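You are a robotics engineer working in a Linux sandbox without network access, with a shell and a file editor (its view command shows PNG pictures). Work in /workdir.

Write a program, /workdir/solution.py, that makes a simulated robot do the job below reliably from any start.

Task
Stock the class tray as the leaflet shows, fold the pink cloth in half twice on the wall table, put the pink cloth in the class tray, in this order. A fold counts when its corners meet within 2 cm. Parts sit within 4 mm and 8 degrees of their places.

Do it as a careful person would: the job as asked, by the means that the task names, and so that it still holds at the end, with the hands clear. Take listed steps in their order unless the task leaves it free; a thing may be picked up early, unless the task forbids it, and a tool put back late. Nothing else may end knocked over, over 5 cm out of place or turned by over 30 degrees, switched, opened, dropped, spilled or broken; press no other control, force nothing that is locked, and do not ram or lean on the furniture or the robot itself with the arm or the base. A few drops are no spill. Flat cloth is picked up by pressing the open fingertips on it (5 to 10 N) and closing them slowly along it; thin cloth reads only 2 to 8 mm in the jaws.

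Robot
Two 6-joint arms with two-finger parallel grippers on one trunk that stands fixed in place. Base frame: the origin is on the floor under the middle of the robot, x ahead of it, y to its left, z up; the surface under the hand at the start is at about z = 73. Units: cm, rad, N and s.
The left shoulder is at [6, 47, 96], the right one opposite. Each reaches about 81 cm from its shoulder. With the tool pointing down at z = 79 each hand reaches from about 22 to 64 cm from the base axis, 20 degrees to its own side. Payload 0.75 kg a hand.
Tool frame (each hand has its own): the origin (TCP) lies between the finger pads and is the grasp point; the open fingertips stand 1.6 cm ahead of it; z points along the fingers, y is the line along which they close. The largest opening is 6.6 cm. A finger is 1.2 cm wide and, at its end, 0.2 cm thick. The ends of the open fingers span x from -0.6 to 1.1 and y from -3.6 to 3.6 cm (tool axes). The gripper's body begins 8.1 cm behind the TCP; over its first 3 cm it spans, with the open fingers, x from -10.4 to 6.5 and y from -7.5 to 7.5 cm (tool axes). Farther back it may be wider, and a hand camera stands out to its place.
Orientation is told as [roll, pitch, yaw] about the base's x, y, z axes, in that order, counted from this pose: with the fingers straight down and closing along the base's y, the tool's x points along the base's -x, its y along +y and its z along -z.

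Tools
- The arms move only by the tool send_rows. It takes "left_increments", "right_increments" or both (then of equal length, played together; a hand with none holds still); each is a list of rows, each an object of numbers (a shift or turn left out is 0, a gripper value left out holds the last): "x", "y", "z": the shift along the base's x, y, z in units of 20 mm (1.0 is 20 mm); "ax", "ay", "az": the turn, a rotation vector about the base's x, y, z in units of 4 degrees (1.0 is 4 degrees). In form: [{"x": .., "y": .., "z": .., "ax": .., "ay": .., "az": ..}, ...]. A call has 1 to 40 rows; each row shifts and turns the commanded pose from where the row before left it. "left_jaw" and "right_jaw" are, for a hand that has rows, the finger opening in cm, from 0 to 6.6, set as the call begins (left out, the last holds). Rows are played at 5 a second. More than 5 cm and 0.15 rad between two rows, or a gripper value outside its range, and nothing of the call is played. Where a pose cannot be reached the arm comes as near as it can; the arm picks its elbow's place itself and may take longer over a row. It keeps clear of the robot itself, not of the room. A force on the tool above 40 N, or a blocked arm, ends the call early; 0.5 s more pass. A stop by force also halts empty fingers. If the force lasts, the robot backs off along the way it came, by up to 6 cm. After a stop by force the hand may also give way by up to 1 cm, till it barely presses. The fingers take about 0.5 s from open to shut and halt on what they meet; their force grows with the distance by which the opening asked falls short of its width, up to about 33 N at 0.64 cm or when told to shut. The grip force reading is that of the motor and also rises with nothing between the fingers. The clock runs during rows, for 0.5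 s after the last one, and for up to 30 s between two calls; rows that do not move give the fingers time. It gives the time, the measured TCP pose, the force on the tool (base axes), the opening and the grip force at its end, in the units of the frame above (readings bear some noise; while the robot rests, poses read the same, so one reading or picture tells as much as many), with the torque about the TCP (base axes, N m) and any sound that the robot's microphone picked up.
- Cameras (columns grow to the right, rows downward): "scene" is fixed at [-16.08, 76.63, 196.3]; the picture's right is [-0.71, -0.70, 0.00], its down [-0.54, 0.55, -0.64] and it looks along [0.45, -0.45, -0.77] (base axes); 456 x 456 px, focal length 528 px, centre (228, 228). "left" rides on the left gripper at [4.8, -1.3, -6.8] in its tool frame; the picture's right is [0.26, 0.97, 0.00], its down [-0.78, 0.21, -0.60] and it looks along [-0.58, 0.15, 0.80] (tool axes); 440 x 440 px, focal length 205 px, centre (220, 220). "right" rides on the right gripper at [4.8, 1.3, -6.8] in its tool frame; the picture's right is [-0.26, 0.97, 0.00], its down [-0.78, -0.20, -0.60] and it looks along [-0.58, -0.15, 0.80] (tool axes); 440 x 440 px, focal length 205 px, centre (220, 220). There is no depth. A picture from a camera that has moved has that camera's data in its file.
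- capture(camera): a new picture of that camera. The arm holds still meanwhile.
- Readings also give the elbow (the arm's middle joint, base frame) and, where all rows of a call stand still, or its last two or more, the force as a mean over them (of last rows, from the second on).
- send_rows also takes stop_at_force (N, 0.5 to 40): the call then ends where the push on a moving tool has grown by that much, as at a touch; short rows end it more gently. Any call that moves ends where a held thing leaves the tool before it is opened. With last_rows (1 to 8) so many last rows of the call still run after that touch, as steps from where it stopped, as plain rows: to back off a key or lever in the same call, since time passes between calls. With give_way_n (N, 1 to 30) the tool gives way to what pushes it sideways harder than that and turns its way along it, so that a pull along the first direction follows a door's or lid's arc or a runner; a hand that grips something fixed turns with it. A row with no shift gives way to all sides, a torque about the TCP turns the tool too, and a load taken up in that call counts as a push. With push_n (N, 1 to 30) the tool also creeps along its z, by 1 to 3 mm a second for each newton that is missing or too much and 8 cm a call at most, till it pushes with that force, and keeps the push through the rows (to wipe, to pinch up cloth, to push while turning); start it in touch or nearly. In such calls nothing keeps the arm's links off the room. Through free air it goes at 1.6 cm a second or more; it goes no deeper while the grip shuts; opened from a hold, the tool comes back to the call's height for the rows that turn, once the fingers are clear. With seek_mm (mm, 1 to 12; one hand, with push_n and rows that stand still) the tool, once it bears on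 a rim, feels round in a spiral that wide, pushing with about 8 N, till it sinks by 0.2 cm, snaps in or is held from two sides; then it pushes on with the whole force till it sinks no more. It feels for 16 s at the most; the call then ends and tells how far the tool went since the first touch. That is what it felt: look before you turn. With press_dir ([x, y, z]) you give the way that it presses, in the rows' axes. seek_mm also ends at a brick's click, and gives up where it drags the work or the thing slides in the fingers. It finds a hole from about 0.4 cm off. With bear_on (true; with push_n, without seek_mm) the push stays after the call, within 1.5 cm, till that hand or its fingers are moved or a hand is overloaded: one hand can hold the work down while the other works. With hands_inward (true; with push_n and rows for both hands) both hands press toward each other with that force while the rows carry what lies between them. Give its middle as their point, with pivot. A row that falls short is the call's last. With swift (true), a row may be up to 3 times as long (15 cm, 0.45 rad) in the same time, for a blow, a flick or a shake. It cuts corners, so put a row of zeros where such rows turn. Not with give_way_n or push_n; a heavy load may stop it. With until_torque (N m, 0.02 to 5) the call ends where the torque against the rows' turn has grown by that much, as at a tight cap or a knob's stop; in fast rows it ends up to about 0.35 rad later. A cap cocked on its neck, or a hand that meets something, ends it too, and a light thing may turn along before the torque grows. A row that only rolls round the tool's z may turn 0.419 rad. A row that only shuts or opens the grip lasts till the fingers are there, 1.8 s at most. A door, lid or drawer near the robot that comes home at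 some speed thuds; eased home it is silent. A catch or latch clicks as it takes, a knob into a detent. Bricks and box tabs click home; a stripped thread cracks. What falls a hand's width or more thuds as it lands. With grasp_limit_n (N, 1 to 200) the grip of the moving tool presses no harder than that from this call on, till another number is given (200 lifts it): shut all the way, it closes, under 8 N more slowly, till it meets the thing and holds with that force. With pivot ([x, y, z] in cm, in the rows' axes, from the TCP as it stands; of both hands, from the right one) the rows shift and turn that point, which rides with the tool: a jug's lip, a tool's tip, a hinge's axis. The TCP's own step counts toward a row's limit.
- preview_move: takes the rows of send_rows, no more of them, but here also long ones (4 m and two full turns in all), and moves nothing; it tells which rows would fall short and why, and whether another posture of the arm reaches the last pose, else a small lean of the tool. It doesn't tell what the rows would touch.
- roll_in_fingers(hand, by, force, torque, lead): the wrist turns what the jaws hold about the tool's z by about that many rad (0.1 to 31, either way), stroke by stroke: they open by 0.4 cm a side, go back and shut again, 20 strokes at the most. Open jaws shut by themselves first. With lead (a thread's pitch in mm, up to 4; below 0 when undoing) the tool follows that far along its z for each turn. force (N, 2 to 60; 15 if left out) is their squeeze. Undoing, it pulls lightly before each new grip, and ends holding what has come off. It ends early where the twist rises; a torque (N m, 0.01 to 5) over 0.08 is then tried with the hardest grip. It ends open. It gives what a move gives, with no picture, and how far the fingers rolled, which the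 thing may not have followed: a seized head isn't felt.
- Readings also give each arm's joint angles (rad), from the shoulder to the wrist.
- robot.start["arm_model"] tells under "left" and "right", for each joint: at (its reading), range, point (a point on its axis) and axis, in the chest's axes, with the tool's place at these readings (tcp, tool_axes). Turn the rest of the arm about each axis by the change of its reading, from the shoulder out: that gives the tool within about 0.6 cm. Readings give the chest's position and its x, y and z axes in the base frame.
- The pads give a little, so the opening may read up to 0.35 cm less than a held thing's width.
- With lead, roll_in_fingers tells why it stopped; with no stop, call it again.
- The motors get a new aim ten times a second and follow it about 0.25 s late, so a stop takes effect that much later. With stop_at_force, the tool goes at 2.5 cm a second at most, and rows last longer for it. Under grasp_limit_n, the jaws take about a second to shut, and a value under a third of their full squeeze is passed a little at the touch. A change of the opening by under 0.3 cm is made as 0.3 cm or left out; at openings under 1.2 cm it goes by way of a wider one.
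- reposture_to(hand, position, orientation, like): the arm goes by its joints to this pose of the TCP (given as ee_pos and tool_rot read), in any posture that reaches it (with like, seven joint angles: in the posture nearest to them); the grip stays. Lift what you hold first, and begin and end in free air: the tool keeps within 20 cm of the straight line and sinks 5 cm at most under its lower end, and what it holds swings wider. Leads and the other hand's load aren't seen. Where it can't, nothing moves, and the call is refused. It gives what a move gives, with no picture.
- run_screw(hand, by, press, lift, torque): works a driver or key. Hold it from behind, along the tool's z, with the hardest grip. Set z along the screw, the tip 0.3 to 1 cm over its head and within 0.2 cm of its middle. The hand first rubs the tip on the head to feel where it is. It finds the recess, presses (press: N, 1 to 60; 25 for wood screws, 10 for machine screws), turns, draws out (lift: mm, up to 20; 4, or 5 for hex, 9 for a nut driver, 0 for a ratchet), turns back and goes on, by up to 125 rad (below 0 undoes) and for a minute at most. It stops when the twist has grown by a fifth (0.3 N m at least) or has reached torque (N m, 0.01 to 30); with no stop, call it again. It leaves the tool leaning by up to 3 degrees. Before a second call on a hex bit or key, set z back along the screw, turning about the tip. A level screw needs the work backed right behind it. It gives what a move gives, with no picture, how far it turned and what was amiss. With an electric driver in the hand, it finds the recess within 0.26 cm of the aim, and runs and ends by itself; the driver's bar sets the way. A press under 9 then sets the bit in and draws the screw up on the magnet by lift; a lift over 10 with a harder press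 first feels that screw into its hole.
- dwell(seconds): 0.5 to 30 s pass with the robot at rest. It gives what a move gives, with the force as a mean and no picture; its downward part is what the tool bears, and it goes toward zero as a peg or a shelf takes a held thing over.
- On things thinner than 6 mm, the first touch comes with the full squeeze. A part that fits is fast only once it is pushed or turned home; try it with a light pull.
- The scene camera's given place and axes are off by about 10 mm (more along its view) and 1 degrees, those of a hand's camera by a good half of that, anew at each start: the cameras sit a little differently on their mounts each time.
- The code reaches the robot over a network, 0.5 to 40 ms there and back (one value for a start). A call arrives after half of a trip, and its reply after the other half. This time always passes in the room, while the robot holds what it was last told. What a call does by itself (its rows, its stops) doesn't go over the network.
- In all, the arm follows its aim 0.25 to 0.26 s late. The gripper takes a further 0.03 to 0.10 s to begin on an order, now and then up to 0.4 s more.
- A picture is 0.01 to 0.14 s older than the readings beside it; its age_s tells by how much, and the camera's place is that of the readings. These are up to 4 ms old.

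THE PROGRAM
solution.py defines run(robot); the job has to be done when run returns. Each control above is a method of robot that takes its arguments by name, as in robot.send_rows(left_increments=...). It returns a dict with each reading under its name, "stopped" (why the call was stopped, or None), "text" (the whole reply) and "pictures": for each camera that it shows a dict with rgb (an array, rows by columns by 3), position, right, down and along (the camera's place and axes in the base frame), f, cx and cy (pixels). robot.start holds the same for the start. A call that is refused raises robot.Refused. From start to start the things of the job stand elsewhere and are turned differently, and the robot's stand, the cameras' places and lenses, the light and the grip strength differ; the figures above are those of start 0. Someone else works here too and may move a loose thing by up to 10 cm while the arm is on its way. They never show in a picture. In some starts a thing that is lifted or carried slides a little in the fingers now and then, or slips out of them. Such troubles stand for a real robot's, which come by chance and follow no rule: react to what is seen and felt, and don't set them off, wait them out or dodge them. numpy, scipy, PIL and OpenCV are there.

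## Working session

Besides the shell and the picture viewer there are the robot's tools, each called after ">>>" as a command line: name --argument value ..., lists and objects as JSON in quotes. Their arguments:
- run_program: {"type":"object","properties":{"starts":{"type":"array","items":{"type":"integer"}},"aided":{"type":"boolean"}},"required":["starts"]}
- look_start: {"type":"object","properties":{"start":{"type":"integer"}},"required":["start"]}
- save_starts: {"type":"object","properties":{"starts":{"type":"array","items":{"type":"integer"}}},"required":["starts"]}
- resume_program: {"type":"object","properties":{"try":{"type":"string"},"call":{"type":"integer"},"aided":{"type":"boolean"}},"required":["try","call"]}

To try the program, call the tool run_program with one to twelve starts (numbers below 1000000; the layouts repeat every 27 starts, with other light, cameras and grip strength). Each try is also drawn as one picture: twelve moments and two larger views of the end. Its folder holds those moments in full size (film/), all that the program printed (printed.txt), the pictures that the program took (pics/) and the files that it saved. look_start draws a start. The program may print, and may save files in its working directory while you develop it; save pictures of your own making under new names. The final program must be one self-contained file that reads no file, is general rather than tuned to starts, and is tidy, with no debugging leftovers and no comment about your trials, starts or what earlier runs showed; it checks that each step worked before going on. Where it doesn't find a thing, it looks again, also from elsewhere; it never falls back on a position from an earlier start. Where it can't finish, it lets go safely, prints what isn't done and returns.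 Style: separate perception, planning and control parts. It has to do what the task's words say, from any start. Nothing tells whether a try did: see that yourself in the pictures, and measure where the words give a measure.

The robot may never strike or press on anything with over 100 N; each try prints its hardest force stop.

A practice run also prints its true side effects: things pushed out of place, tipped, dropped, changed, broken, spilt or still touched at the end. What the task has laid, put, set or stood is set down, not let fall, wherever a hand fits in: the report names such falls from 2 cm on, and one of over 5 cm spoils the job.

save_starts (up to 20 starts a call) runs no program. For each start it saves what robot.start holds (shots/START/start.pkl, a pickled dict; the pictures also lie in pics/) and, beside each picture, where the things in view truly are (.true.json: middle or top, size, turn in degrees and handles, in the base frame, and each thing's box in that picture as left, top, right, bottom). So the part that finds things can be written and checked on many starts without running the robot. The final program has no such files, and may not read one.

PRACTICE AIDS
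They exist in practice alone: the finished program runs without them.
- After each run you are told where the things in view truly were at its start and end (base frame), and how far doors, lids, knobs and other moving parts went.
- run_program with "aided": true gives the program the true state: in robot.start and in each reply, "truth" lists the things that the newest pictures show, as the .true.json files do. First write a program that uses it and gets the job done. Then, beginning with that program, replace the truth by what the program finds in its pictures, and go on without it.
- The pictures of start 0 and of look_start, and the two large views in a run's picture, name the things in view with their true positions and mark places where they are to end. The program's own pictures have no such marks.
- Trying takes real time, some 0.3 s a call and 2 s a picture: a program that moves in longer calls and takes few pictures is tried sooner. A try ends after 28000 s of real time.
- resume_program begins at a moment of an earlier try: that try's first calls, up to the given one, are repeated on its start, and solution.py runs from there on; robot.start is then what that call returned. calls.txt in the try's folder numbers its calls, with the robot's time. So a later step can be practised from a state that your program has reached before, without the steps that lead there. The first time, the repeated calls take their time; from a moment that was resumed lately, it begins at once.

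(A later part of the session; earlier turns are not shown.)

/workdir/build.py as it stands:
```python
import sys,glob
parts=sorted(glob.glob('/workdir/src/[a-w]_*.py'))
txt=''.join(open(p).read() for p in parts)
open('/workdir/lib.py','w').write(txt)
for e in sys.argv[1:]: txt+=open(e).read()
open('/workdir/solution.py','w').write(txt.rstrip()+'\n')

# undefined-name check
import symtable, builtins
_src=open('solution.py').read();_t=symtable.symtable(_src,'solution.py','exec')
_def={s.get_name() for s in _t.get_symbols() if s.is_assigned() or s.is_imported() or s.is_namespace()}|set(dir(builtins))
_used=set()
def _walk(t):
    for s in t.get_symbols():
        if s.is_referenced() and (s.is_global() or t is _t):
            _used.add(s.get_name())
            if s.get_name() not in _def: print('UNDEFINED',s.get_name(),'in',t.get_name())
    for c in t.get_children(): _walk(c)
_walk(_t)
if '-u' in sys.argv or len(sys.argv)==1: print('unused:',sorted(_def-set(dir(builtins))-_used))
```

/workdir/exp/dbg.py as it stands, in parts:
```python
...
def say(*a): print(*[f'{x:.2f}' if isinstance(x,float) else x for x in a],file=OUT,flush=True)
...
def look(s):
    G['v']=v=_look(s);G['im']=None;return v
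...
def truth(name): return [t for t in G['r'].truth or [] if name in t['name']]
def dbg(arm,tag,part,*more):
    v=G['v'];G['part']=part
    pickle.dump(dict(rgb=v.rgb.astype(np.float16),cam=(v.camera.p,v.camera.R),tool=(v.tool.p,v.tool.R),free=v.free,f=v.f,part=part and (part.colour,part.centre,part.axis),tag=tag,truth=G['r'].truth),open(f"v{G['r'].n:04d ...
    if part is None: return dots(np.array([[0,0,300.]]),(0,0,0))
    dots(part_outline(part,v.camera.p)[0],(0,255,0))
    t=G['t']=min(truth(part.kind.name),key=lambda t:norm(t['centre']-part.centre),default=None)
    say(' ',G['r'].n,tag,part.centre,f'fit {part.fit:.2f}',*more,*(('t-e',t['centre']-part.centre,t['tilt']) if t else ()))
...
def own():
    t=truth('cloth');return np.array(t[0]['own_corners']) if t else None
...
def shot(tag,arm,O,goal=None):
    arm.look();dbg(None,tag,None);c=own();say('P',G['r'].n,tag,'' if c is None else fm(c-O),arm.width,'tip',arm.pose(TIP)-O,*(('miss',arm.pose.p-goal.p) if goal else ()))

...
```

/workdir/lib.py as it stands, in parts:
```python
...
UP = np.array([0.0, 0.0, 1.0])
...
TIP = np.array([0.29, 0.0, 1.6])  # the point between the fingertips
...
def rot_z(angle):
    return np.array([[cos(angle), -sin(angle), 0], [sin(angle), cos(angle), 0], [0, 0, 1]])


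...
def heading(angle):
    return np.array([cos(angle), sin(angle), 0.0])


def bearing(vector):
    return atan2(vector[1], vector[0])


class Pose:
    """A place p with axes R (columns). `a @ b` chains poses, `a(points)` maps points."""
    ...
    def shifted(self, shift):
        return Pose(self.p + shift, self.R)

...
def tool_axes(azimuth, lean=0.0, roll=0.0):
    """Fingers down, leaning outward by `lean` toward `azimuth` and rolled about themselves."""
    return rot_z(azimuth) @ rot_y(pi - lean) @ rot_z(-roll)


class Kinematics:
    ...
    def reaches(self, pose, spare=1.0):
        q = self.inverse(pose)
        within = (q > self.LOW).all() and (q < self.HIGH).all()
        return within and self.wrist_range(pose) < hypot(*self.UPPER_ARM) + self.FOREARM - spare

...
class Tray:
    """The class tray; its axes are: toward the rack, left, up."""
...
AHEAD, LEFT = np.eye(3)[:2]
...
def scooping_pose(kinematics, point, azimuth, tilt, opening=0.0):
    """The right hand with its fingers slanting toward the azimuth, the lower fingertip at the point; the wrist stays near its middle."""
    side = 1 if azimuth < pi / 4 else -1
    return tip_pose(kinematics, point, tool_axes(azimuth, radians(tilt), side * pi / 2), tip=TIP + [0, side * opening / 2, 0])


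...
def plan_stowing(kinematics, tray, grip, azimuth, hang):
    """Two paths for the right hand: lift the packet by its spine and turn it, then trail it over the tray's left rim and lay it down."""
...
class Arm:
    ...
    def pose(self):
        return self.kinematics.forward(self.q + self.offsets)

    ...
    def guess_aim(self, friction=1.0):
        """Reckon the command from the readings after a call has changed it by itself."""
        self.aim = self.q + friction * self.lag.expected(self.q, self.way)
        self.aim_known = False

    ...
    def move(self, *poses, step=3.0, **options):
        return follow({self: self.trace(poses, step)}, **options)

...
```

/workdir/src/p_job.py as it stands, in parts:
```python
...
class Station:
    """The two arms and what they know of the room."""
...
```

```bash
cd /workdir; cat t47.py; for r in 088 089; do python t47.py $r; done; grep -A14 "DONE fold" runs/089_start1001/out.txt
```

```text
import sys,glob,re,numpy as np
np.set_printoptions(precision=1,suppress=True,linewidth=190,sign=' ',floatmode='fixed')
def C(l): return np.array([list(map(float,x.split()[-3:] if i<3 else x.split()[:3])) for i,x in enumerate(l.split('|'))])
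sp=lambda c:np.linalg.norm(c[:,None]-c,axis=2).max().round(1)
for f in sorted(sum([glob.glob(f'runs/{r}_start*/out.txt') for r in sys.argv[1:]],[])):
    L=open(f).read().split('\n');g=lambda k:[l for l in L if re.match(r'P \d+ '+k,l) and '|' in l]
    o=[f[5:8]+'_'+f.split('start')[1].split('/')[0].ljust(4),sum('P tent' in l for l in L)]
    if g('f1'):
        l=g('f1')[0];tz=float(l.split('tip')[1].strip(' []').split()[2]);z=-C(l)[:,2]+np.array([tz,-tz,-tz,tz]);o+=['hang',z[[0,3,1,2]]]
    if g('under'):
        a=C(g('under')[0]);o+=['strip',np.array([a[0,1]-a[3,1],a[1,1]-a[2,1]])]
    if g('done'):
        a=C(g('done')[-1])[:,:2];a-=a[3];o+=['x',a[:3,0],'y',a[:3,1],sp(a)]
    s=[l for l in L if l.startswith('stowed') and '|' in l]
    if s:
        b=C(s[-1])[:,1::-1];b-=b[3];o+=['tray',b[:3,0],b[:3,1],sp(b),g('spine')[-1].split('tip')[0].split()[-1]]
    e=[l for l in L if 'Trouble:' in l or 'Error' in l]
    print(*o,*(x[-40:] for x in e))
088_436  1 hang [ 12.5  12.7  12.8  12.9] strip [ 0.0  0.2] x [ 0.2 -0.1  0.0] y [ 0.0 -0.1 -0.8] 0.8 tray [ 0.2 -0.1 -0.6] [-0.4  0.1  0.4] 1.1 0.43
088_440  1 hang [ 12.5  12.7  12.4  12.3] strip [-0.6  0.2] x [ 0.7  0.0  0.3] y [-0.5  0.4 -0.1] 1.1 tray [ 0.2 -0.3 -0.9] [-0.2  0.6  0.7] 1.4 0.24
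088_441  1 hang [ 12.5  12.5  12.8  12.6] strip [-0.3  0.1] x [ 0.9 -0.2  0.7] y [-0.3  0.4 -0.2] 1.3 tray [ 0.5  0.5 -0.2] [-0.2 -0.1 -0.4] 0.8 0.24
088_443  1 hang [ 12.7  12.6  12.9  12.7] strip [-0.2  0.2] x [ 0.8  0.6  0.9] y [-0.1  0.1 -0.3] 0.9 tray [ 0.5  0.3 -0.1] [-0.1 -0.4 -0.1] 0.6 0.23
088_444  1 hang [ 12.4  12.6  12.7  12.7] strip [-0.2  0.2] x [ 0.4  0.4  0.5] y [-0.3 -0.4 -0.7] 0.9 tray [ 0.2  0.2 -0.2] [-0.1 -0.2 -0.2] 0.4 0.26
088_446  1 hang [ 12.5  12.6  12.5  12.4] strip [-0.6  0.2] x [ 0.9 -0.2  0.3] y [-0.5  0.6  0.1] 1.6 tray [ 0.2 -0.4 -0.8] [-0.1  0.2  0.7] 1.3 0.24
088_450  1 hang [ 12.1  12.7  12.5  12.2] strip [-0.3  0.3] x [ 0.8  0.2  0.3] y [-0.3 -0.6 -0.9] 0.9 tray [ 0.5  0.1 -0.4] [-0.2 -0.9 -1.4] 1.5 0.24
088_451  1 hang [ 12.3  12.5  12.6  12.4] strip [-0.6  0.1] x [ 0.4 -0.6  0.4] y [-0.6 -0.1 -0.7] 1.2 tray [ 0.5  0.6  0.1] [-0.8  0.2  0.2] 1.1 0.24
088_454  1 hang [ 12.4  12.4  12.5  12.3] strip [ 0.3  1.3] x [ 1.4 -0.3  0.7] y [ 0.3  1.0 -0.1] 1.8 tray [ 1.0  0.3 -0.8] [ 0.0  0.0  0.5] 1.9 0.34
088_455  1 hang [ 12.4  12.6  12.4  12.2] strip [-0.5  0.4] x [ 0.6 -0.2  0.1] y [-0.3  0.4 -0.4] 1.1 tray [ 0.3 -0.3 -0.8] [-0.2  0.2  0.2] 1.2 0.24
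088_456  1 hang [ 12.6  12.7  12.7  12.5] strip [-0.3  0.2] x [ 0.8 -0.8 -0.5] y [-0.2  0.6 -0.1] 1.8 tray [ 0.4  0.2 -1.0] [ 0.2 -0.7 -0.1] 1.4 0.26
088_458  1 hang [ 12.3  12.5  12.5  12.4] strip [-0.6  0.1] x [ 0.8 -0.3  0.3] y [-0.5  0.1 -0.5] 1.3 tray [ 0.6 -0.5 -0.6] [-0.4  0.0 -0.8] 1.3 0.24
089_1001 1 hang [ 12.3  12.4  12.1  11.9] strip [-0.2 -0.3] x [ 0.3 -0.1 -0.5] y [-0.1  0.1 -0.4] 0.9 tray [ 0.1 -0.2 -0.8] [-0.3  0.4  0.6] 1.3 0.41
089_1004 1 hang [ 12.3  12.6  12.9  11.8] strip [-0.4 -0.1] x [ 0.4 -0.5 -0.7] y [-0.3  0.4 -0.4] 1.1 tray [ 0.4 -0.1 -0.8] [-0.5 -0.2 -0.1] 1.3 0.35
089_1007 1 hang [ 12.3  12.4  12.6  12.4] strip [-0.3  0.1] x [ 0.7 -0.2  0.5] y [-0.3  0.3 -0.2] 1.1 tray [ 0.5  0.5  0.2] [-0.2  0.2  0.1] 0.5 0.24
089_1010 1 hang [ 12.0  12.6  12.7  12.6] strip [-0.1 -0.2] x [ 0.4 -0.8 -0.9] y [-0.1  0.3 -0.1] 1.3 tray [ 0.4  0.8 -0.4] [ 0.0 -0.2 -0.3] 1.2 0.23
089_1012 1 hang [ 12.7  12.8  12.4  12.2] strip [ 0.3  0.1] x [ 0.0  0.1  0.0] y [ 0.2 -0.2 -0.7] 0.9 tray [ 0.2  0.4 -0.4] [ 0.0 -0.6 -0.8] 1.0 0.26
089_1017 1 hang [ 12.5  12.5  12.6  12.5] strip [-0.2 -0.1] x [ 0.7 -0.7 -0.5] y [-0.1  0.6 -0.3] 1.6 tray [ 0.3 -0.2 -0.9] [ 0.0 -0.1 -0.1] 1.2 0.35
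089_1019 1 hang [ 12.3  12.4  12.6  12.5] strip [-0.5  0.2] x [ 0.7 -0.5 -0.2] y [-0.4  0.5 -0.2] 1.5 tray [ 0.6 -0.2 -0.6] [-0.3  0.1  0.2] 1.3 0.42
089_1020 1 hang [ 11.9  12.6  12.2  12.5] strip [-0.2 -0.2] x [ 0.5  0.0  0.0] y [-0.2 -0.3 -0.6] 0.6 tray [ 0.5  0.7 -0.2] [-0.1  0.0 -0.2] 0.9 0.22
089_1022 1 hang [ 12.7  12.7  12.6  12.3] strip [ 0.0  0.3] x [ 0.6 -0.6 -0.8] y [-0.1  0.7  0.0] 1.4 tray [ 0.4 -0.6 -0.9] [-0.1  0.0 -0.2] 1.3 0.25
089_1023 1 hang [ 11.8  12.5  12.2  12.1] strip [ 1.8  0.0] x [-0.5 -1.6 -2.4] y [ 1.7  1.4  0.9] 2.6 tray [-1.2 -1.2 -3.8] [ 1.7  1.2  1.0] 3.9 0.23
089_1024 1 hang [ 12.5  12.7  12.5  12.4] strip [-0.3  0.1] x [ 0.5  0.3  0.3] y [-0.2  0.1 -0.2] 0.5 tray [ 0.3  0.1 -0.6] [-0.2 -0.1  0.3] 1.0 0.23
089_1025 1 hang [ 12.4  12.4  12.6  12.5] strip [-0.4  0.1] x [ 0.8  1.2  1.3] y [-0.3 -0.5 -1.1] 1.7 tray [ 0.6  0.5  0.1] [-0.2  0.1 -0.2] 0.6 0.23
DONE fold 682
KEPT 682
  clear 12.00 1.28 [ 1.3   1.04  1.14 -1.17  0.87  0.29]
  low [0.14 0.04 0.09] [ -4.7 -14.1   5.2]
  under [ 0.03 -0.11 -0.18] [ -6.3 -16.5   5.5]
P 687 under 17.7 7.1 -0.0 | 17.3 7.3 0.1 | 17.0 6.8 0.2 | 17.4 7.2 -0.0 spread 0.8 6.60 tip [4.17 0.77 2.41]
P 694 spine 18.3 7.0 -0.0 | 17.9 7.3 0.1 | 17.5 6.7 0.2 | 18.0 7.2 -0.0 spread 0.9 0.00 tip [3.01 0.6  1.62]
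TROUBLE scoop
  701 packet [38.7   1.49 54.99  1.75 54.59 15.57 37.93 15.56] T 54.6 14.8 73.1 | 54.2 15.1 73.2 | 53.8 14.5 73.3 | 54.3 15.0 73.1 spread 0.9
  703 packet [38.73  1.5  55.    1.81 54.56 15.56 37.88 15.47] T 54.6 14.8 73.1 | 54.2 15.1 73.2 | 53.8 14.5 73.3 | 54.3 15.0 73.1 spread 0.9
  clear 14.50 2.14 [ 1.26  1.05  1.11 -1.18  0.81  0.24]
  low [-0.02  0.06 -0.05] [ -5.3 -14.6   5.1]
  under [-0.1   0.17 -0.09] [ -6.8 -18.5   5.9]
P 708 under 16.3 6.6 -0.0 | 15.9 6.9 0.1 | 15.6 6.3 0.2 | 16.0 6.8 -0.0 spread 0.8 6.60 tip [3.98 1.23 2.5 ]
P 715 spine 16.4 6.7 -0.0 | 16.1 6.9 0.1 | 15.8 6.4 0.2 | 16.1 6.8 -0.0 spread 0.7 0.41 tip [2.79 0.84 1.81]
```

```bash
cd /workdir; python mp.py 4 440 092_start2025:-2,-1 092_start2035:-2,-1 092_start2040:-2,-1 092_start2044:-2,-1 ; cat mp.py; ls runs/092_start2040/film
```

```text
"""montage of a try's own pictures: mp.py cols size run:index(neg from the end) ..."""
import sys,glob,cv2,numpy as np,os
cols,size=int(sys.argv[1]),int(sys.argv[2]);T=[]
for a in sys.argv[3:]:
    run,idx=a.split(':');F=sorted(glob.glob(f'runs/{run}/pics/*.png')+glob.glob(f'runs/{run}/pics/*.jpg'),key=lambda f:int(os.path.basename(f).split('_')[0]))
    for i in eval(f'[{idx}]'):
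        im=cv2.resize(cv2.imread(F[i])[::-1,::-1],(size,size),interpolation=cv2.INTER_CUBIC)
        cv2.putText(im,run[-4:]+' '+os.path.basename(F[i])[:-4],(3,16),0,0.55,(0,255,255),2);T.append(im)
while len(T)%cols: T.append(T[0]*0)
cv2.imwrite('v/m.png',np.vstack([np.hstack(T[i:i+cols]) for i in range(0,len(T),cols)]))
00_0s.png
01_33s.png
02_68s.png
03_104s.png
04_151s.png
05_211s.png
06_294s.png
07_405s.png
08_570s.png
09_671s.png
10_788s.png
11_912s.png
```

View /workdir/v/m.png

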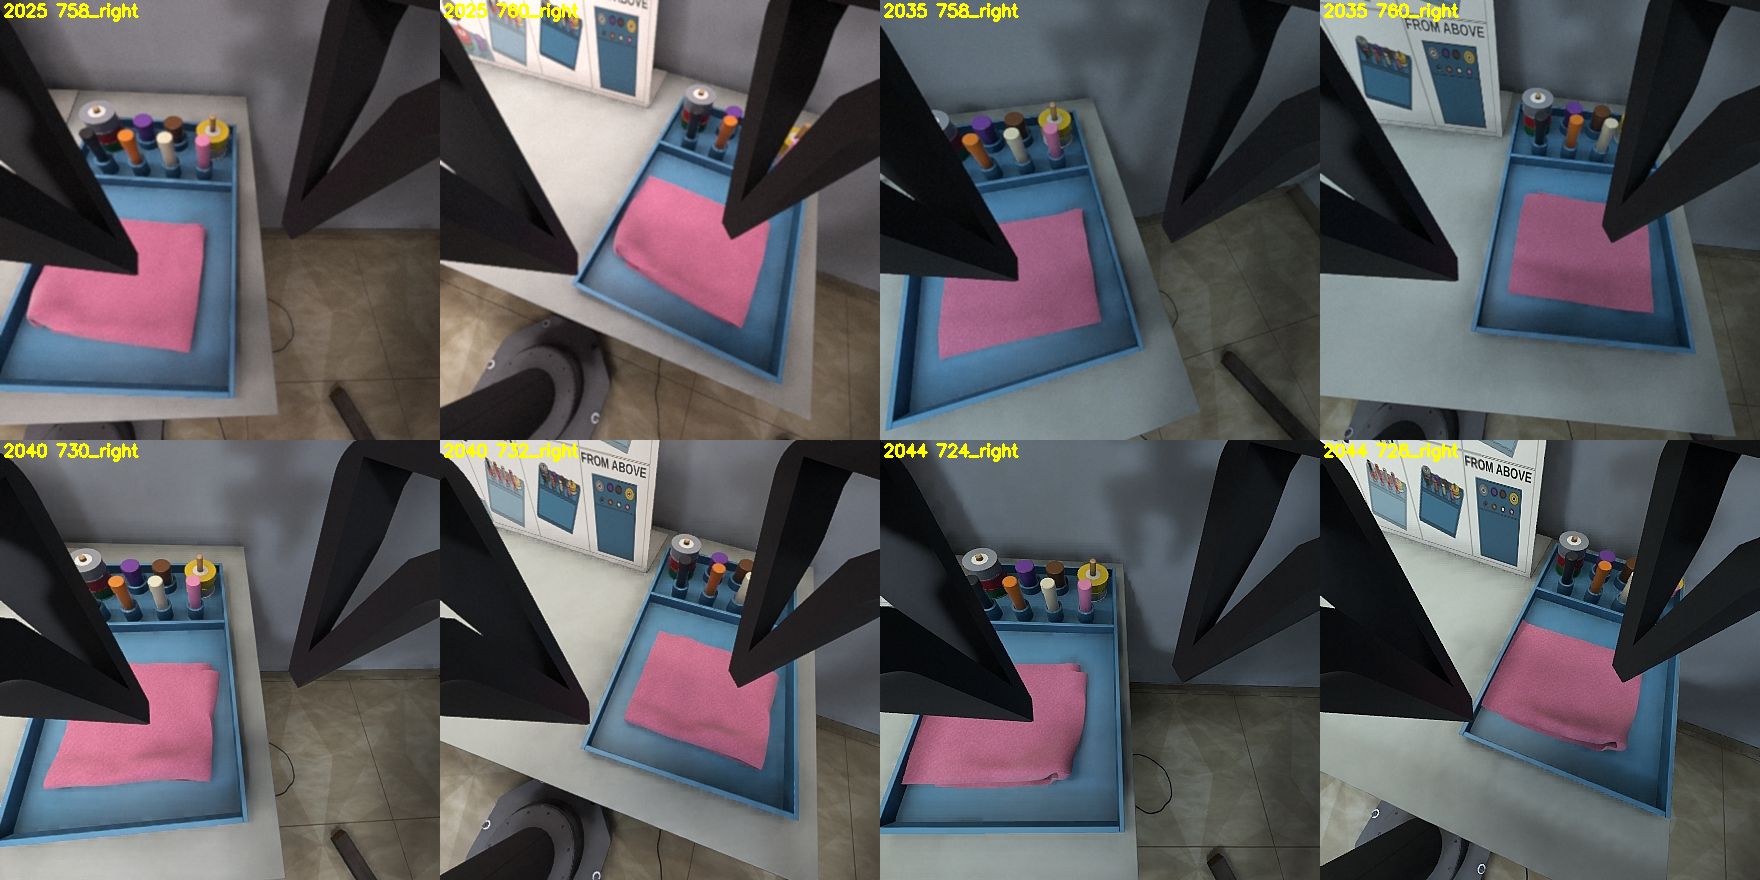

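```bash
cd /workdir; for s in 2025 2035 2044; do echo $s; tail -n 15 runs/092_start$s/calls.txt | awk '{printf "%s:%s:%s ", $1,$2,substr($4,1,4)}'; echo; done; sed -n 1,60p src/p_job.py; cat exp/s4.py
cat > exp/s5.py <<'E'
def go(robot):
    st=Station(robot);arm=st.right;G['room']=st.room
    for a in st.arms: a.guess_aim(0.5)
    arm.look();dbg(None,'',None)
    T=[t for t in truth('class tray') if 'centre' in t]
    shot('hang',arm,arm.pose(TIP))
    yaw=radians(T[0]['yaw']+90) if T else 0
    tray=Tray(Pose([*(T[0]['centre'][:2] if T else (50,-30)),73],rot_z(yaw)))
    a,b=plan_stowing(arm.kinematics,tray,arm.pose.p,radians(12),13.0)
    d=arm.pose(TIP)-a[-1](TIP);say('d',d)
    O=tray.pose([tray.COMPARTMENT,0,0])
    for p in b:
        arm.move(p.shifted(d),step=1.2);shot('lay',arm,O)
    az=bearing(b[-1].R[:,2])
    for o in (1.5,3.0): arm.move(scooping_pose(arm.kinematics,b[-1](TIP)+d,az,46,o),step=1.0,jaw=o)
    shot('open',arm,O)
    arm.move(arm.pose.shifted(2.5 * UP - 3.5 * heading(az)), step=1.0);shot('out',arm,O)
E
python build.py exp/dbg.py exp/s5.py
```

```text
2025
691:936.6:send 692:937.7:send 693:946.2:send 694:952.0:send 695:958.5:send 696:959.4:send 697:960.3:send 698:961.8:send 699:962.9:send 700:965.2:send 701:965.2:capt 702:967.4:send 703:967.4:capt 704:968.5:send 705:969.2:send 
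2035
692:941.3:send 693:942.5:send 694:951.2:send 695:956.4:send 696:962.7:send 697:964.0:send 698:964.8:send 699:966.4:send 700:967.5:send 701:970.0:send 702:970.1:capt 703:972.2:send 704:972.3:capt 705:973.4:send 706:974.2:send 
2044
657:867.4:send 658:868.5:send 659:877.0:send 660:882.4:send 661:888.7:send 662:889.5:send 663:890.7:send 664:892.2:send 665:893.4:send 666:895.9:send 667:896.0:capt 668:898.1:send 669:898.1:capt 670:899.3:send 671:900.0:send 
# ======================================================================================
# The job: getting to know the room
# ======================================================================================

# Looks for the left hand: x, y, z, then turn from the radial direction, lean and roll in degrees.
CLOTH_LOOKS = [(32, 14, 100, 0, 0, 20), (36, 4, 102, 0, 10, 55), (42, -2, 100, 0, 25, 20), (45, 0, 96, 35, 25, -35),
               (40, 8, 90, -30, 10, 70), (38, 12, 90, 0, -10, -20), (28, 20, 88, 0, 25, 0)]
PART_LOOKS = [(35, 30, 95, 15, -15, 0), (35, 48, 95, -17, -15, 0), (44, 54, 94, -25, -20, 0), (44, 39, 94, -3, -20, 0),
              (44, 24, 94, 16, -20, 0), (54, 24, 94, 10, -5, 0), (54, 39, 94, -5, -5, 0), (54, 54, 94, -23, -5, 0),
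              (60, 50, 92, -18, 10, 0), (60, 34, 92, -2, 10, 0)]
TRAY_LOOKS = [(36, 32, 100, 0, 0, 15), (48, 32, 98, 0, -10, 25)]
LOOK_CHANGES = [(0, 0, 0, 0, 0, 0), (-2, 4, 3, 0, -5, -20), (-1, -2, 2, 0, 5, 20)]
PARKING = (36, 42, 98, 0, 0, 0)


def look_pose(arm, x, y, z, turn, lean, roll):
    """A pose given for the left hand; the right one takes its mirror image."""
    side = -arm.kinematics.sign
    place = np.array([x, side * y, z])
    azimuth = bearing(place - arm.kinematics.shoulder) + side * radians(turn)
    return Pose(place, tool_axes(azimuth, radians(lean), side * radians(roll)))


class Station:
    """The two arms and what they know of the room."""

    def __init__(self, robot):
        self.robot = robot
        self.left, self.right = self.arms = Arm(robot, "left"), Arm(robot, "right")
        self.left.other, self.right.other = self.right, self.left
        self.room = None

    def travel(self, arm, goal, load=None, jaw=None):
        """Go through free air to above the goal, once the other hand is out of the way."""
        other = arm.other
        if norm(other.pose.p - goal.p) < 33 and other.pose.p[1] * other.kinematics.sign > -25:
            self.park(other)
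        self.go(arm, goal, load, jaw)

    def go(self, arm, goal, load=None, jaw=None):
        if jaw is not None and raised(arm.pose).p[2] > arm.pose.p[2] + 0.5:
            arm.move(raised(arm.pose))
        if arm.q[WRIST] < 0.08:
            self.unfold_wrist(arm)
        route = plan_route(arm.kinematics, self.room, arm.pose, goal, load) if self.room else [goal]
        if not arm.move(*route, step=3.5 if load else 4.5, jaw=jaw):
            raise Trouble(f"the {arm.side} hand was stopped on its way")
        if norm(arm.pose.p - route[-1].p) > 2.0:
            say('  SHORT', arm.side, arm.pose.p - route[-1].p, arm.q)  #D
            arm.move(route[-1])
        arm.renew_aim()

    @staticmethod
    def unfold_wrist(arm):
        """Bend the wrist back to its usual side, high above the table."""
        q = arm.kinematics.inverse(arm.pose.shifted(8 * UP))
        arm.move(arm.pose.shifted(8 * UP))
        say('  UNFOLD', arm.side, arm.q)  #D
        arm.jump(arm.kinematics.forward(np.r_[q[:3], 0.0, 0.6, 0.0]))

def go(robot):
    st,folder=restore(robot,'089',again=True,at=0);G['limit']=1100
    k=int(open('/tmp/cnt').read());open('/tmp/cnt','w').write(str(k+1))
    L,R=folder.arms
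    span=norm(L.pose(TIP)-R.pose(TIP))/2
    pin=[Pose(np.array([46.7,6.5+s*15.3,73.1])-tool_axes(pi/2)@TIP,tool_axes(pi/2)) for s in (1,-1)]
    paths=[list(p) for p in plan_first_fold(folder.kinematics,pin,folder.hang,folder.room.low[0])[2]]
    say('variant',k,'off',[p[0](TIP)-a.pose(TIP) for p,a in zip(paths,folder.arms)])
    n=len(paths[0])
    if k==1: paths[0]=[p.shifted(0.9*UP*(i/(n-1))**3) for i,p in enumerate(paths[0])]
    if k==2: paths=[[q for a,b in zip(p,p[1:]) for q in (a.toward(b,.5),b)] for p in paths]
    if k==3: paths[0]=[p.shifted(-0.8*AHEAD) for i,p in enumerate(paths[0])]
    folder.lead(paths)
    shot('f2',L,L.pose(TIP));R.look();dbg(None,'',None)
    folder.withdraw(L,2.5,-3*L.pose.R[:,2])
    folder.look_at_strip(STRIP_LOOKS)
    print(open('out.txt').read()[-900:])
```

>>> resume_program --try "092_start2040" --call 667 --aided true

```text
start 2040: the program ran to its end; ended at 895 s after 1 calls; force stops 0; side effects: class cloth is still touched; picture: runs/093_start2040/film.png
truly, at the start (base frame, cm): class tray middle [54.5, -29.3, 76.4], turned -89.0 degrees; ribbon spool middle [40.2, 35.0, 74.5], turned 180.0 degrees; ribbon spool middle [72.1, 37.9, 73.9], turned 179.0 degrees; ribbon spool middle [44.6, 28.0, 74.2], turned 131.0 degrees; ribbon spool middle [53.1, 41.0, 74.5], turned -16.0 degrees; ribbon spool middle [35.1, 48.9, 74.2], turned -14.0 degrees; stamen tube middle [46.1, 54.1, 76.4], turned 178.0 degrees; stamen tube middle [71.8, 44.7, 76.4], turned -43.0 degrees; stamen tube middle [41.1, 53.5, 76.4], turned -53.0 degrees; stamen tube middle [35.9, 27.3, 76.4], turned -127.0 degrees; tint pot middle [59.9, 41.2, 75.7], turned -55.0 degrees; tint pot middle [44.7, 43.5, 75.7], turned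 117.0 degrees; pink cloth middle [49.7, 2.7, 73.1], its own corners [[34.2, 17.8, 73.1], [37.4, -15.2, 73.1], [64.9, -12.0, 73.1], [62.0, 20.0, 73.1]], 99% lying open; wall table top [56.0, 5.0, 73.0], turned -90.0 degrees; parts board middle [52.2, 39.5, 74.1], turned -90.0 degrees; leaflet middle [72.4, 5.5, 87.7], turned -92.0 degrees
truly, at the end (base frame, cm): class tray middle [54.4, -29.3, 76.4], turned -88.0 degrees; ribbon spool middle [67.6, -21.1, 74.7], turned 59.0 degrees; ribbon spool middle [68.2, -36.7, 74.7], turned 39.0 degrees; ribbon spool middle [67.7, -21.1, 76.5], turned 51.0 degrees; ribbon spool middle [68.2, -36.7, 76.5], turned -84.0 degrees; ribbon spool middle [67.7, -21.1, 78.3], turned 66.0 degrees; stamen tube middle [62.4, -22.2, 77.2], turned 106.0 degrees; stamen tube middle [62.6, -26.8, 77.2], turned -122.0 degrees; stamen tube middle [62.7, -31.4, 77.2], turned -104.0 degrees; stamen tube middle [62.8, -36.0, 77.2], turned -117.0 degrees; tint pot middle [68.3, -26.7, 75.9], turned -134.0 degrees; tint pot middle [68.4, -31.1, 75.9], turned 105.0 degrees; pink cloth middle [46.7, -9.9, 84.3], its own corners [[51.2, -9.6, 75.0], [51.7, -9.5, 75.4], [52.5, -11.5, 77.9], [49.7, -9.5, 75.6]], 6% lying open; wall table top [56.0, 5.0, 73.0], turned -90.0 degrees; class tray top [48.7, -29.5, 73.5], turned -88.0 degrees; leaflet middle [72.4, 5.5, 87.7], turned -92.0 degrees
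```

>>> resume_program --try "092_start2044" --call 660 --aided true

```text
start 2044: the program ran to its end; ended at 882 s after 1 calls; force stops 0; side effects: class cloth is still touched; picture: runs/094_start2044/film.png
truly, at the start (base frame, cm): class tray middle [53.6, -26.7, 76.4], turned -89.0 degrees; ribbon spool middle [43.3, 56.9, 73.9], turned -143.0 degrees; ribbon spool middle [39.1, 48.6, 74.5], turned 5.0 degrees; ribbon spool middle [36.9, 35.7, 74.5], turned -62.0 degrees; ribbon spool middle [62.5, 54.7, 74.4], turned -120.0 degrees; ribbon spool middle [54.5, 44.5, 74.5], turned 94.0 degrees; stamen tube middle [71.1, 38.6, 76.4], turned -110.0 degrees; stamen tube middle [71.6, 34.7, 76.4], turned -82.0 degrees; stamen tube middle [30.2, 48.2, 76.4], turned -140.0 degrees; stamen tube middle [47.4, 29.4, 76.4], turned 180.0 degrees; tint pot middle [54.3, 38.4, 75.7], turned 18.0 degrees; tint pot middle [71.4, 45.1, 75.1], turned 107.0 degrees; pink cloth middle [42.0, 11.3, 73.1], its own corners [[28.6, 28.3, 73.1], [27.5, -4.9, 73.1], [55.2, -5.2, 73.1], [56.4, 26.9, 73.1]], 99% lying open; wall table top [51.0, 10.0, 73.0], turned -90.0 degrees; class tray top [47.8, -26.8, 73.5], turned -89.0 degrees; parts board middle [47.2, 44.5, 74.1], turned -90.0 degrees
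truly, at the end (base frame, cm): class tray middle [53.3, -26.8, 76.4], turned -90.0 degrees; ribbon spool middle [66.7, -18.9, 74.7], turned 54.0 degrees; ribbon spool middle [66.9, -34.5, 74.7], turned -96.0 degrees; ribbon spool middle [66.7, -18.9, 76.5], turned -164.0 degrees; ribbon spool middle [66.8, -34.5, 76.5], turned 49.0 degrees; ribbon spool middle [66.7, -18.8, 78.3], turned -33.0 degrees; stamen tube middle [61.4, -19.7, 77.2], turned -99.0 degrees; stamen tube middle [61.5, -24.4, 77.2], turned 169.0 degrees; stamen tube middle [61.5, -29.0, 77.2], turned 162.0 degrees; stamen tube middle [61.6, -33.6, 77.2], turned 110.0 degrees; tint pot middle [67.3, -24.5, 75.9], turned -1.0 degrees; tint pot middle [67.3, -28.9, 75.9], turned 114.0 degrees; pink cloth middle [45.7, -7.7, 82.5], its own corners [[50.1, -3.1, 73.1], [50.5, -5.1, 75.0], [50.3, -6.6, 76.2], [50.0, -3.4, 74.0]], 7% lying open; wall table top [51.0, 10.0, 73.0], turned -90.0 degrees; class tray top [47.6, -26.8, 73.5], turned -90.0 degrees; leaflet middle [68.7, 7.7, 87.7], turned -91.0 degrees
```

```bash
cd /workdir; cat runs/09[34]_start*/out.txt
```

```text
on.py", line 2568, in run
    try: go(robot)
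         ~~^^^^^^^
  File "solution.py", line 2602, in go
    arm.look();dbg(None,'',None)
    ~~~~~~~~^^
  File "solution.py", line 2539, in look
    G['v']=v=_look(s);G['im']=None;return v
             ~~~~~^^^
  File "solution.py", line 1712, in look
    return self.camera.view(self.picture(), self.q, self.offsets, self.width)
           ~~~~~~~~~~~~~~~~^^^^^^^^^^^^^^^^^^^^^^^^^^^^^^^^^^^^^^^^^^^^^^^^^^
  File "solution.py", line 363, in view
    view.q = self.kinematics.inverse(view.camera @ self.told.inverse(), q)
                                                   ^^^^^^^^^^^^^^^^^
AttributeError: 'NoneType' object has no attribute 'inverse'

end 1 0 0.91 0.77
on.py", line 2568, in run
    try: go(robot)
         ~~^^^^^^^
  File "solution.py", line 2602, in go
    arm.look();dbg(None,'',None)
    ~~~~~~~~^^
  File "solution.py", line 2539, in look
    G['v']=v=_look(s);G['im']=None;return v
             ~~~~~^^^
  File "solution.py", line 1712, in look
    return self.camera.view(self.picture(), self.q, self.offsets, self.width)
           ~~~~~~~~~~~~~~~~^^^^^^^^^^^^^^^^^^^^^^^^^^^^^^^^^^^^^^^^^^^^^^^^^^
  File "solution.py", line 363, in view
    view.q = self.kinematics.inverse(view.camera @ self.told.inverse(), q)
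                                                   ^^^^^^^^^^^^^^^^^
AttributeError: 'NoneType' object has no attribute 'inverse'

end 1 0 0.65 0.64
```

```bash
cd /workdir; grep -n "told" src/*.py | head; sed -n 60,169p src/p_job.py
```

```text
src/b_view.py:111:        self.told = self.mount = None
src/b_view.py:134:        self.told = Pose(np.mean([m.p for m in mounts], 0), Rotation.from_matrix([m.R for m in mounts]).mean().as_matrix())
src/b_view.py:140:            view.camera = Pose(self.told.p + error[:3], rot(error[3:]) @ self.told.R)
src/b_view.py:147:        self.mount = Pose(self.told.p + error[:3], rot(error[3:]) @ self.told.R)
src/b_view.py:151:        view.q = self.kinematics.inverse(view.camera @ self.told.inverse(), q)

    def park(self, arm):
        self.travel(arm, look_pose(arm, *PARKING))

    def release(self, arm, opening):
        arm.jaws(opening, 3)
        arm.load = None
        arm.move(raised(arm.pose), step=2.0)

    def let_go(self):
        """Empty both hands and lift them clear; what is still held is first lowered onto what is below it."""
        for arm in self.arms if self.room else ():
            if arm.load and arm.width > 1.0:
                drop = distances(self.room.floors(), arm.load.moved(arm.pose).hull()).min() - 0.3
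                arm.move(arm.pose.shifted(-max(drop, 0) * UP), step=1.0, stop_at_force=20)
            elif arm.holds_cloth:
                drop = arm.pose(hand_points(0.0))[:, 2].min() - TABLE_Z - 3.0
                arm.move(arm.pose.shifted(-max(drop, 0) * UP), step=1.5, stop_at_force=20)
            if arm.width < 6.0 or raised(arm.pose).p[2] > arm.pose.p[2] + 0.5:
                self.release(arm, min(arm.width + 2.0, 6.6))

    def looks(self, arm, places, load=None):
        views = []
        for place in places:
            self.travel(arm, look_pose(arm, *place), load, None if load else 6.6)
            view = arm.look()
            views.append(view.without([load.moved(view.tool)]) if load else view)
        return views

    def calibrate(self):
        """Find the hand cameras' mounts and the arms' joint offsets from the sight of the open cloth; gives both hands' views."""
        shots, trouble = {arm: [] for arm in self.arms}, None
        for change in LOOK_CHANGES:
            for arm in self.arms:
                for place in CLOTH_LOOKS:
                    self.travel(arm, look_pose(arm, *np.add(place, change)), jaw=6.6)
                    shots[arm].append((arm.picture(), arm.read, arm.q))
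                self.park(arm)
            try:
                offsets, views = find_all_offsets([arm.camera for arm in self.arms], shots.values(), [arm.width for arm in self.arms])
            except Trouble as cause:
                trouble = cause
                continue
            self.left.offsets, self.right.offsets = offsets
            return views
        raise trouble

    def get_to_know_room(self):
        for arm in self.arms:
            arm.jump(look_pose(arm, *PARKING))
        left_views, right_views = self.calibrate()
        cloth_views, part_views = left_views + right_views, self.looks(self.left, PART_LOOKS) + left_views
        low, high = find_table(part_views + right_views, find_cloth(cloth_views))
        self.room = Room(low, high, find_board(part_views, low, high), find_leaflet(cloth_views + part_views[:7], low, high))
        self.look_for_tray()
        self.note_cloth(cloth_views)
        self.search(leaflet_parts(), part_views, low + [0, 55, 0], high)

    def note_cloth(self, views):
        """Note where the open cloth lies; false if its four edges are not seen."""
        corners = find_cloth(views)
        say('  cloth', corners[:, :2].ravel(), tcloth())  #D
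        if np.isnan(corners).any():
            return False
        self.room.cloth, self.room.spots = corners, flat_spots(views, corners)
        return True

    def look_for_cloth(self):
        views = []
        for places in (CLOTH_LOOKS[:2], CLOTH_LOOKS[2:5]):
            for arm in self.arms[::-1]:
                views += self.looks(arm, places)
            if self.note_cloth(views):
                return
        raise Trouble("the cloth is not lying open on the table")

    def search(self, parts, views, low, high):
        low, high = np.maximum(low, self.room.low) - 1, np.minimum(high, self.room.high) + 1
        floors = (TABLE_Z, TABLE_Z + BOARD_TOP)
        maps = {kind: likely_places(views, kind, low, high, floors) for kind in {part.kind for part in parts}}
        for part in parts:
            found = find_part(part, maps[part.kind], views)
            if found:
                self.room.parts[part.colour] = found

    def look_for(self, part, near):
        """Search round the place where a part was last, then all over the table."""
        room = self.room
        points = [room.low + [x, y, 0] for y in (85, 60, 40, 15) for x in (12, 34)]
        if near is not None:
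            points = [near] + sorted(points, key=lambda point: norm(point - near))
        for point in points:
            arm, views = min(self.arms, key=lambda arm: norm(arm.kinematics.shoulder - point)), []
            for pose in looks_round(arm.kinematics, room, point):
                self.travel(arm, pose, jaw=6.6)
                views.append(arm.look())
                dbg(arm, 'search', None)  #D
            if views:
                self.search([part], views, point - 17, point + 17)
            say('  searched', part, point, room.parts.get(part.colour) and room.parts[part.colour].centre)  #D
            if part.colour in room.parts:
                return
        raise Trouble(f"the {part} is nowhere to be seen")

    def look_for_tray(self, load=None):
        views = self.looks(self.right, TRAY_LOOKS, load)
        tray = find_tray(views, self.room.stocked, self.room.low, self.room.high)
        if tray is None:
            raise Trouble("the tray is nowhere to be seen")
        self.room.tray = tray
```

```bash
cd /workdir; cat > exp/s5.py <<'E'
def go(robot):
    st=Station(robot);arm=st.right;L=st.left
    for a in st.arms: a.guess_aim(0.5)
    print('width',arm.width,arm.reply['right_gripper_force'],'tip',arm.pose(TIP))
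    ims=[robot.capture(camera='right')['pictures']['right']['rgb'][::-1,::-1]]
    print(own()-arm.pose(TIP))
    t=arm.pose(TIP)
    for k,(place,az,lean) in enumerate([((t[0]-16,t[1]+10,t[2]-2),-0.55,65),((t[0]-3,t[1]+17,t[2]-3),-1.4,60)]):
        p=Pose(place,tool_axes(az,radians(lean)))
        print(L.kinematics.reaches(p))
        L.move(p.shifted(8*UP+6*LEFT),p,jaw=6.6)
        ims.append(robot.capture(camera='left')['pictures']['left']['rgb'][::-1,::-1])
    cv2.imwrite('m.png',cv2.resize(np.hstack(ims)[...,::-1].astype(np.uint8),None,fx=1.4,fy=1.4,interpolation=cv2.INTER_CUBIC))
E
python build.py exp/dbg.py exp/s5.py
```

```text
(no output)
```

>>> resume_program --try "092_start2044" --call 660 --aided true

```text
start 2044: the program ran to its end; ended at 888 s after 5 calls; force stops 0; side effects: class cloth is still touched; picture: runs/095_start2044/film.png
truly, at the start (base frame, cm): class tray middle [53.6, -26.7, 76.4], turned -89.0 degrees; ribbon spool middle [43.3, 56.9, 73.9], turned -143.0 degrees; ribbon spool middle [39.1, 48.6, 74.5], turned 5.0 degrees; ribbon spool middle [36.9, 35.7, 74.5], turned -62.0 degrees; ribbon spool middle [62.5, 54.7, 74.4], turned -120.0 degrees; ribbon spool middle [54.5, 44.5, 74.5], turned 94.0 degrees; stamen tube middle [71.1, 38.6, 76.4], turned -110.0 degrees; stamen tube middle [71.6, 34.7, 76.4], turned -82.0 degrees; stamen tube middle [30.2, 48.2, 76.4], turned -140.0 degrees; stamen tube middle [47.4, 29.4, 76.4], turned 180.0 degrees; tint pot middle [54.3, 38.4, 75.7], turned 18.0 degrees; tint pot middle [71.4, 45.1, 75.1], turned 107.0 degrees; pink cloth middle [42.0, 11.3, 73.1], its own corners [[28.6, 28.3, 73.1], [27.5, -4.9, 73.1], [55.2, -5.2, 73.1], [56.4, 26.9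, 73.1]], 99% lying open; wall table top [51.0, 10.0, 73.0], turned -90.0 degrees; class tray top [47.8, -26.8, 73.5], turned -89.0 degrees; parts board middle [47.2, 44.5, 74.1], turned -90.0 degrees
truly, at the end (base frame, cm): class tray middle [53.3, -26.8, 76.4], turned -90.0 degrees; ribbon spool middle [66.7, -18.9, 74.7], turned 54.0 degrees; ribbon spool middle [66.7, -18.9, 76.5], turned -164.0 degrees; ribbon spool middle [66.8, -34.5, 76.5], turned 49.0 degrees; ribbon spool middle [66.7, -18.8, 78.3], turned -33.0 degrees; stamen tube middle [61.4, -19.7, 77.2], turned -99.0 degrees; stamen tube middle [61.5, -24.4, 77.2], turned 169.0 degrees; stamen tube middle [61.5, -29.0, 77.2], turned 162.0 degrees; stamen tube middle [61.6, -33.6, 77.2], turned 110.0 degrees; tint pot middle [67.3, -24.5, 75.9], turned -1.0 degrees; tint pot middle [67.3, -28.9, 75.9], turned 114.0 degrees; pink cloth middle [45.6, -7.8, 82.6], its own corners [[50.1, -3.4, 73.1], [50.5, -5.7, 75.0], [50.3, -6.8, 76.3], [50.0, -3.7, 74.0]], 7% lying open; wall table top [51.0, 10.0, 73.0], turned -90.0 degrees; class tray top [47.6, -26.8, 73.5], turned -90.0 degrees; leaflet middle [68.7, 7.7, 87.7], turned -91.0 degrees; parts board middle [47.2, 44.5, 74.1], turned -90.0 degrees
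width 0.25 3.5 tip [47.15 -8.31 90.88]
[[  2.95   5.21 -17.78]
 [  3.35   3.21 -15.88]
 [  3.15   1.71 -14.68]
 [  2.85   4.91 -16.88]]
True
True
```

```bash
cd /workdir; cat runs/095_start*/out.txt runs/095_start*/printed.txt
```

```text
  LOST AIM left [ -22.19   15.89  -21.06   89.04  -63.72 -121.21] [ 0.93  0.24  2.2  -3.04  0.4   3.06]
end 5 887.70 10.06 0.48
width 0.25 3.5 tip [47.15 -8.31 90.88]
[[  2.95   5.21 -17.78]
 [  3.35   3.21 -15.88]
 [  3.15   1.71 -14.68]
 [  2.85   4.91 -16.88]]
True
True
```

View /workdir/runs/095_start2044/m.png

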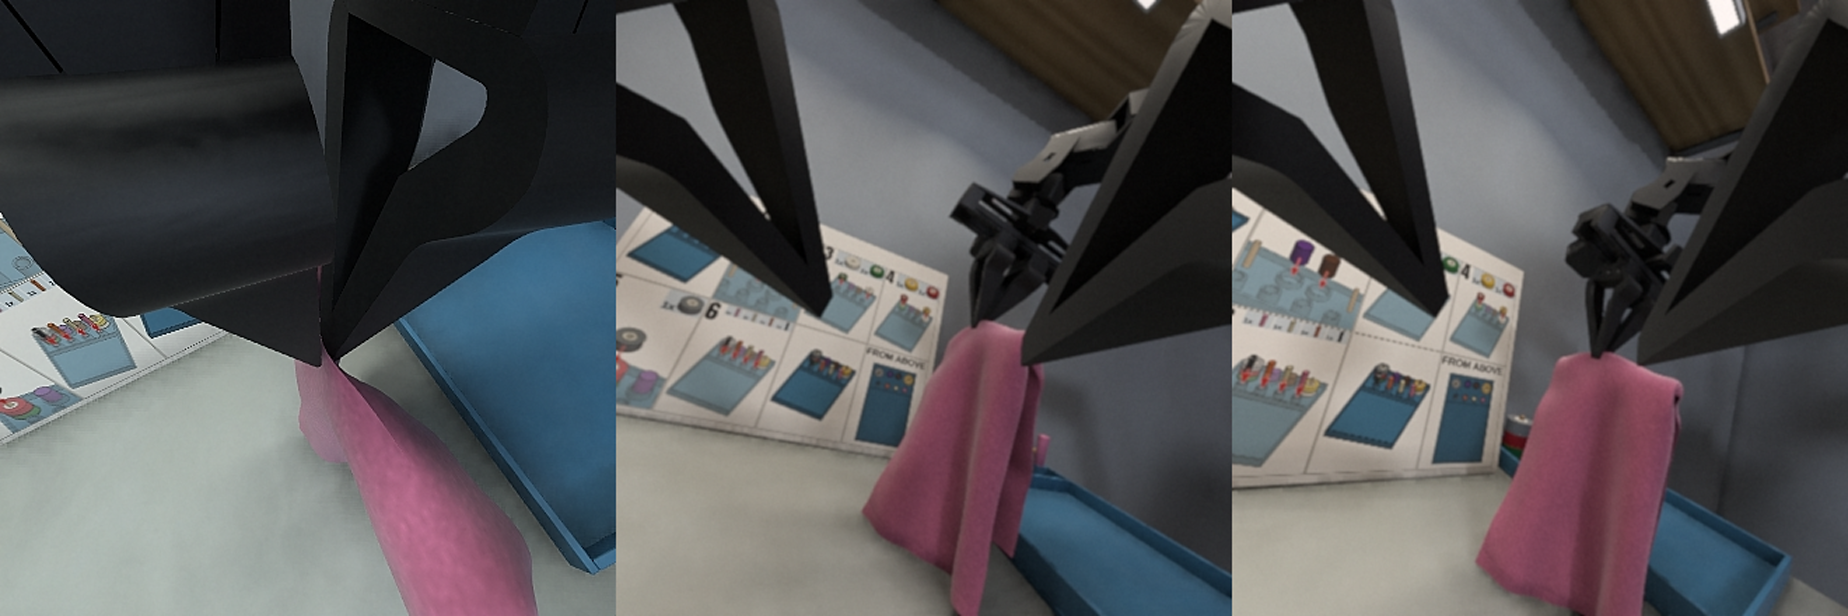

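>>> resume_program --try "092_start2040" --call 667 --aided true

```text
start 2040: the program ran to its end; ended at 900 s after 5 calls; force stops 0; side effects: class cloth is still touched; picture: runs/096_start2040/film.png
truly, at the start (base frame, cm): class tray middle [54.5, -29.3, 76.4], turned -89.0 degrees; ribbon spool middle [40.2, 35.0, 74.5], turned 180.0 degrees; ribbon spool middle [72.1, 37.9, 73.9], turned 179.0 degrees; ribbon spool middle [44.6, 28.0, 74.2], turned 131.0 degrees; ribbon spool middle [53.1, 41.0, 74.5], turned -16.0 degrees; ribbon spool middle [35.1, 48.9, 74.2], turned -14.0 degrees; stamen tube middle [46.1, 54.1, 76.4], turned 178.0 degrees; stamen tube middle [71.8, 44.7, 76.4], turned -43.0 degrees; stamen tube middle [41.1, 53.5, 76.4], turned -53.0 degrees; stamen tube middle [35.9, 27.3, 76.4], turned -127.0 degrees; tint pot middle [59.9, 41.2, 75.7], turned -55.0 degrees; tint pot middle [44.7, 43.5, 75.7], turned 117.0 degrees; pink cloth middle [49.7, 2.7, 73.1], its own corners [[34.2, 17.8, 73.1], [37.4, -15.2, 73.1], [64.9, -12.0, 73.1], [62.0, 20.0, 73.1]], 99% lying open; wall table top [56.0, 5.0, 73.0], turned -90.0 degrees; parts board middle [52.2, 39.5, 74.1], turned -90.0 degrees; leaflet middle [72.4, 5.5, 87.7], turned -92.0 degrees
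truly, at the end (base frame, cm): class tray middle [54.4, -29.3, 76.4], turned -88.0 degrees; ribbon spool middle [67.6, -21.1, 74.7], turned 59.0 degrees; ribbon spool middle [68.2, -36.7, 74.7], turned 39.0 degrees; ribbon spool middle [67.7, -21.1, 76.5], turned 51.0 degrees; ribbon spool middle [68.2, -36.7, 76.5], turned -84.0 degrees; ribbon spool middle [67.7, -21.1, 78.3], turned 66.0 degrees; stamen tube middle [62.4, -22.2, 77.2], turned 106.0 degrees; stamen tube middle [62.6, -26.8, 77.2], turned -122.0 degrees; stamen tube middle [62.7, -31.4, 77.2], turned -104.0 degrees; tint pot middle [68.3, -26.7, 75.9], turned -134.0 degrees; tint pot middle [68.4, -31.1, 75.9], turned 105.0 degrees; pink cloth middle [46.7, -10.0, 84.4], its own corners [[51.2, -9.6, 75.1], [51.7, -9.5, 75.5], [52.6, -11.3, 78.0], [49.6, -9.5, 75.7]], 6% lying open; wall table top [56.0, 5.0, 73.0], turned -90.0 degrees; class tray top [48.7, -29.5, 73.5], turned -88.0 degrees; leaflet middle [72.4, 5.5, 87.7], turned -92.0 degrees; parts board middle [52.2, 39.5, 74.1], turned -90.0 degrees
width 0.24 33.0 tip [ 47.98 -10.37  90.66]
[[  3.22   0.77 -15.66]
 [  3.72   0.87 -15.26]
 [  4.52  -1.13 -12.76]
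 [  1.62   0.87 -15.06]]
True
True
```

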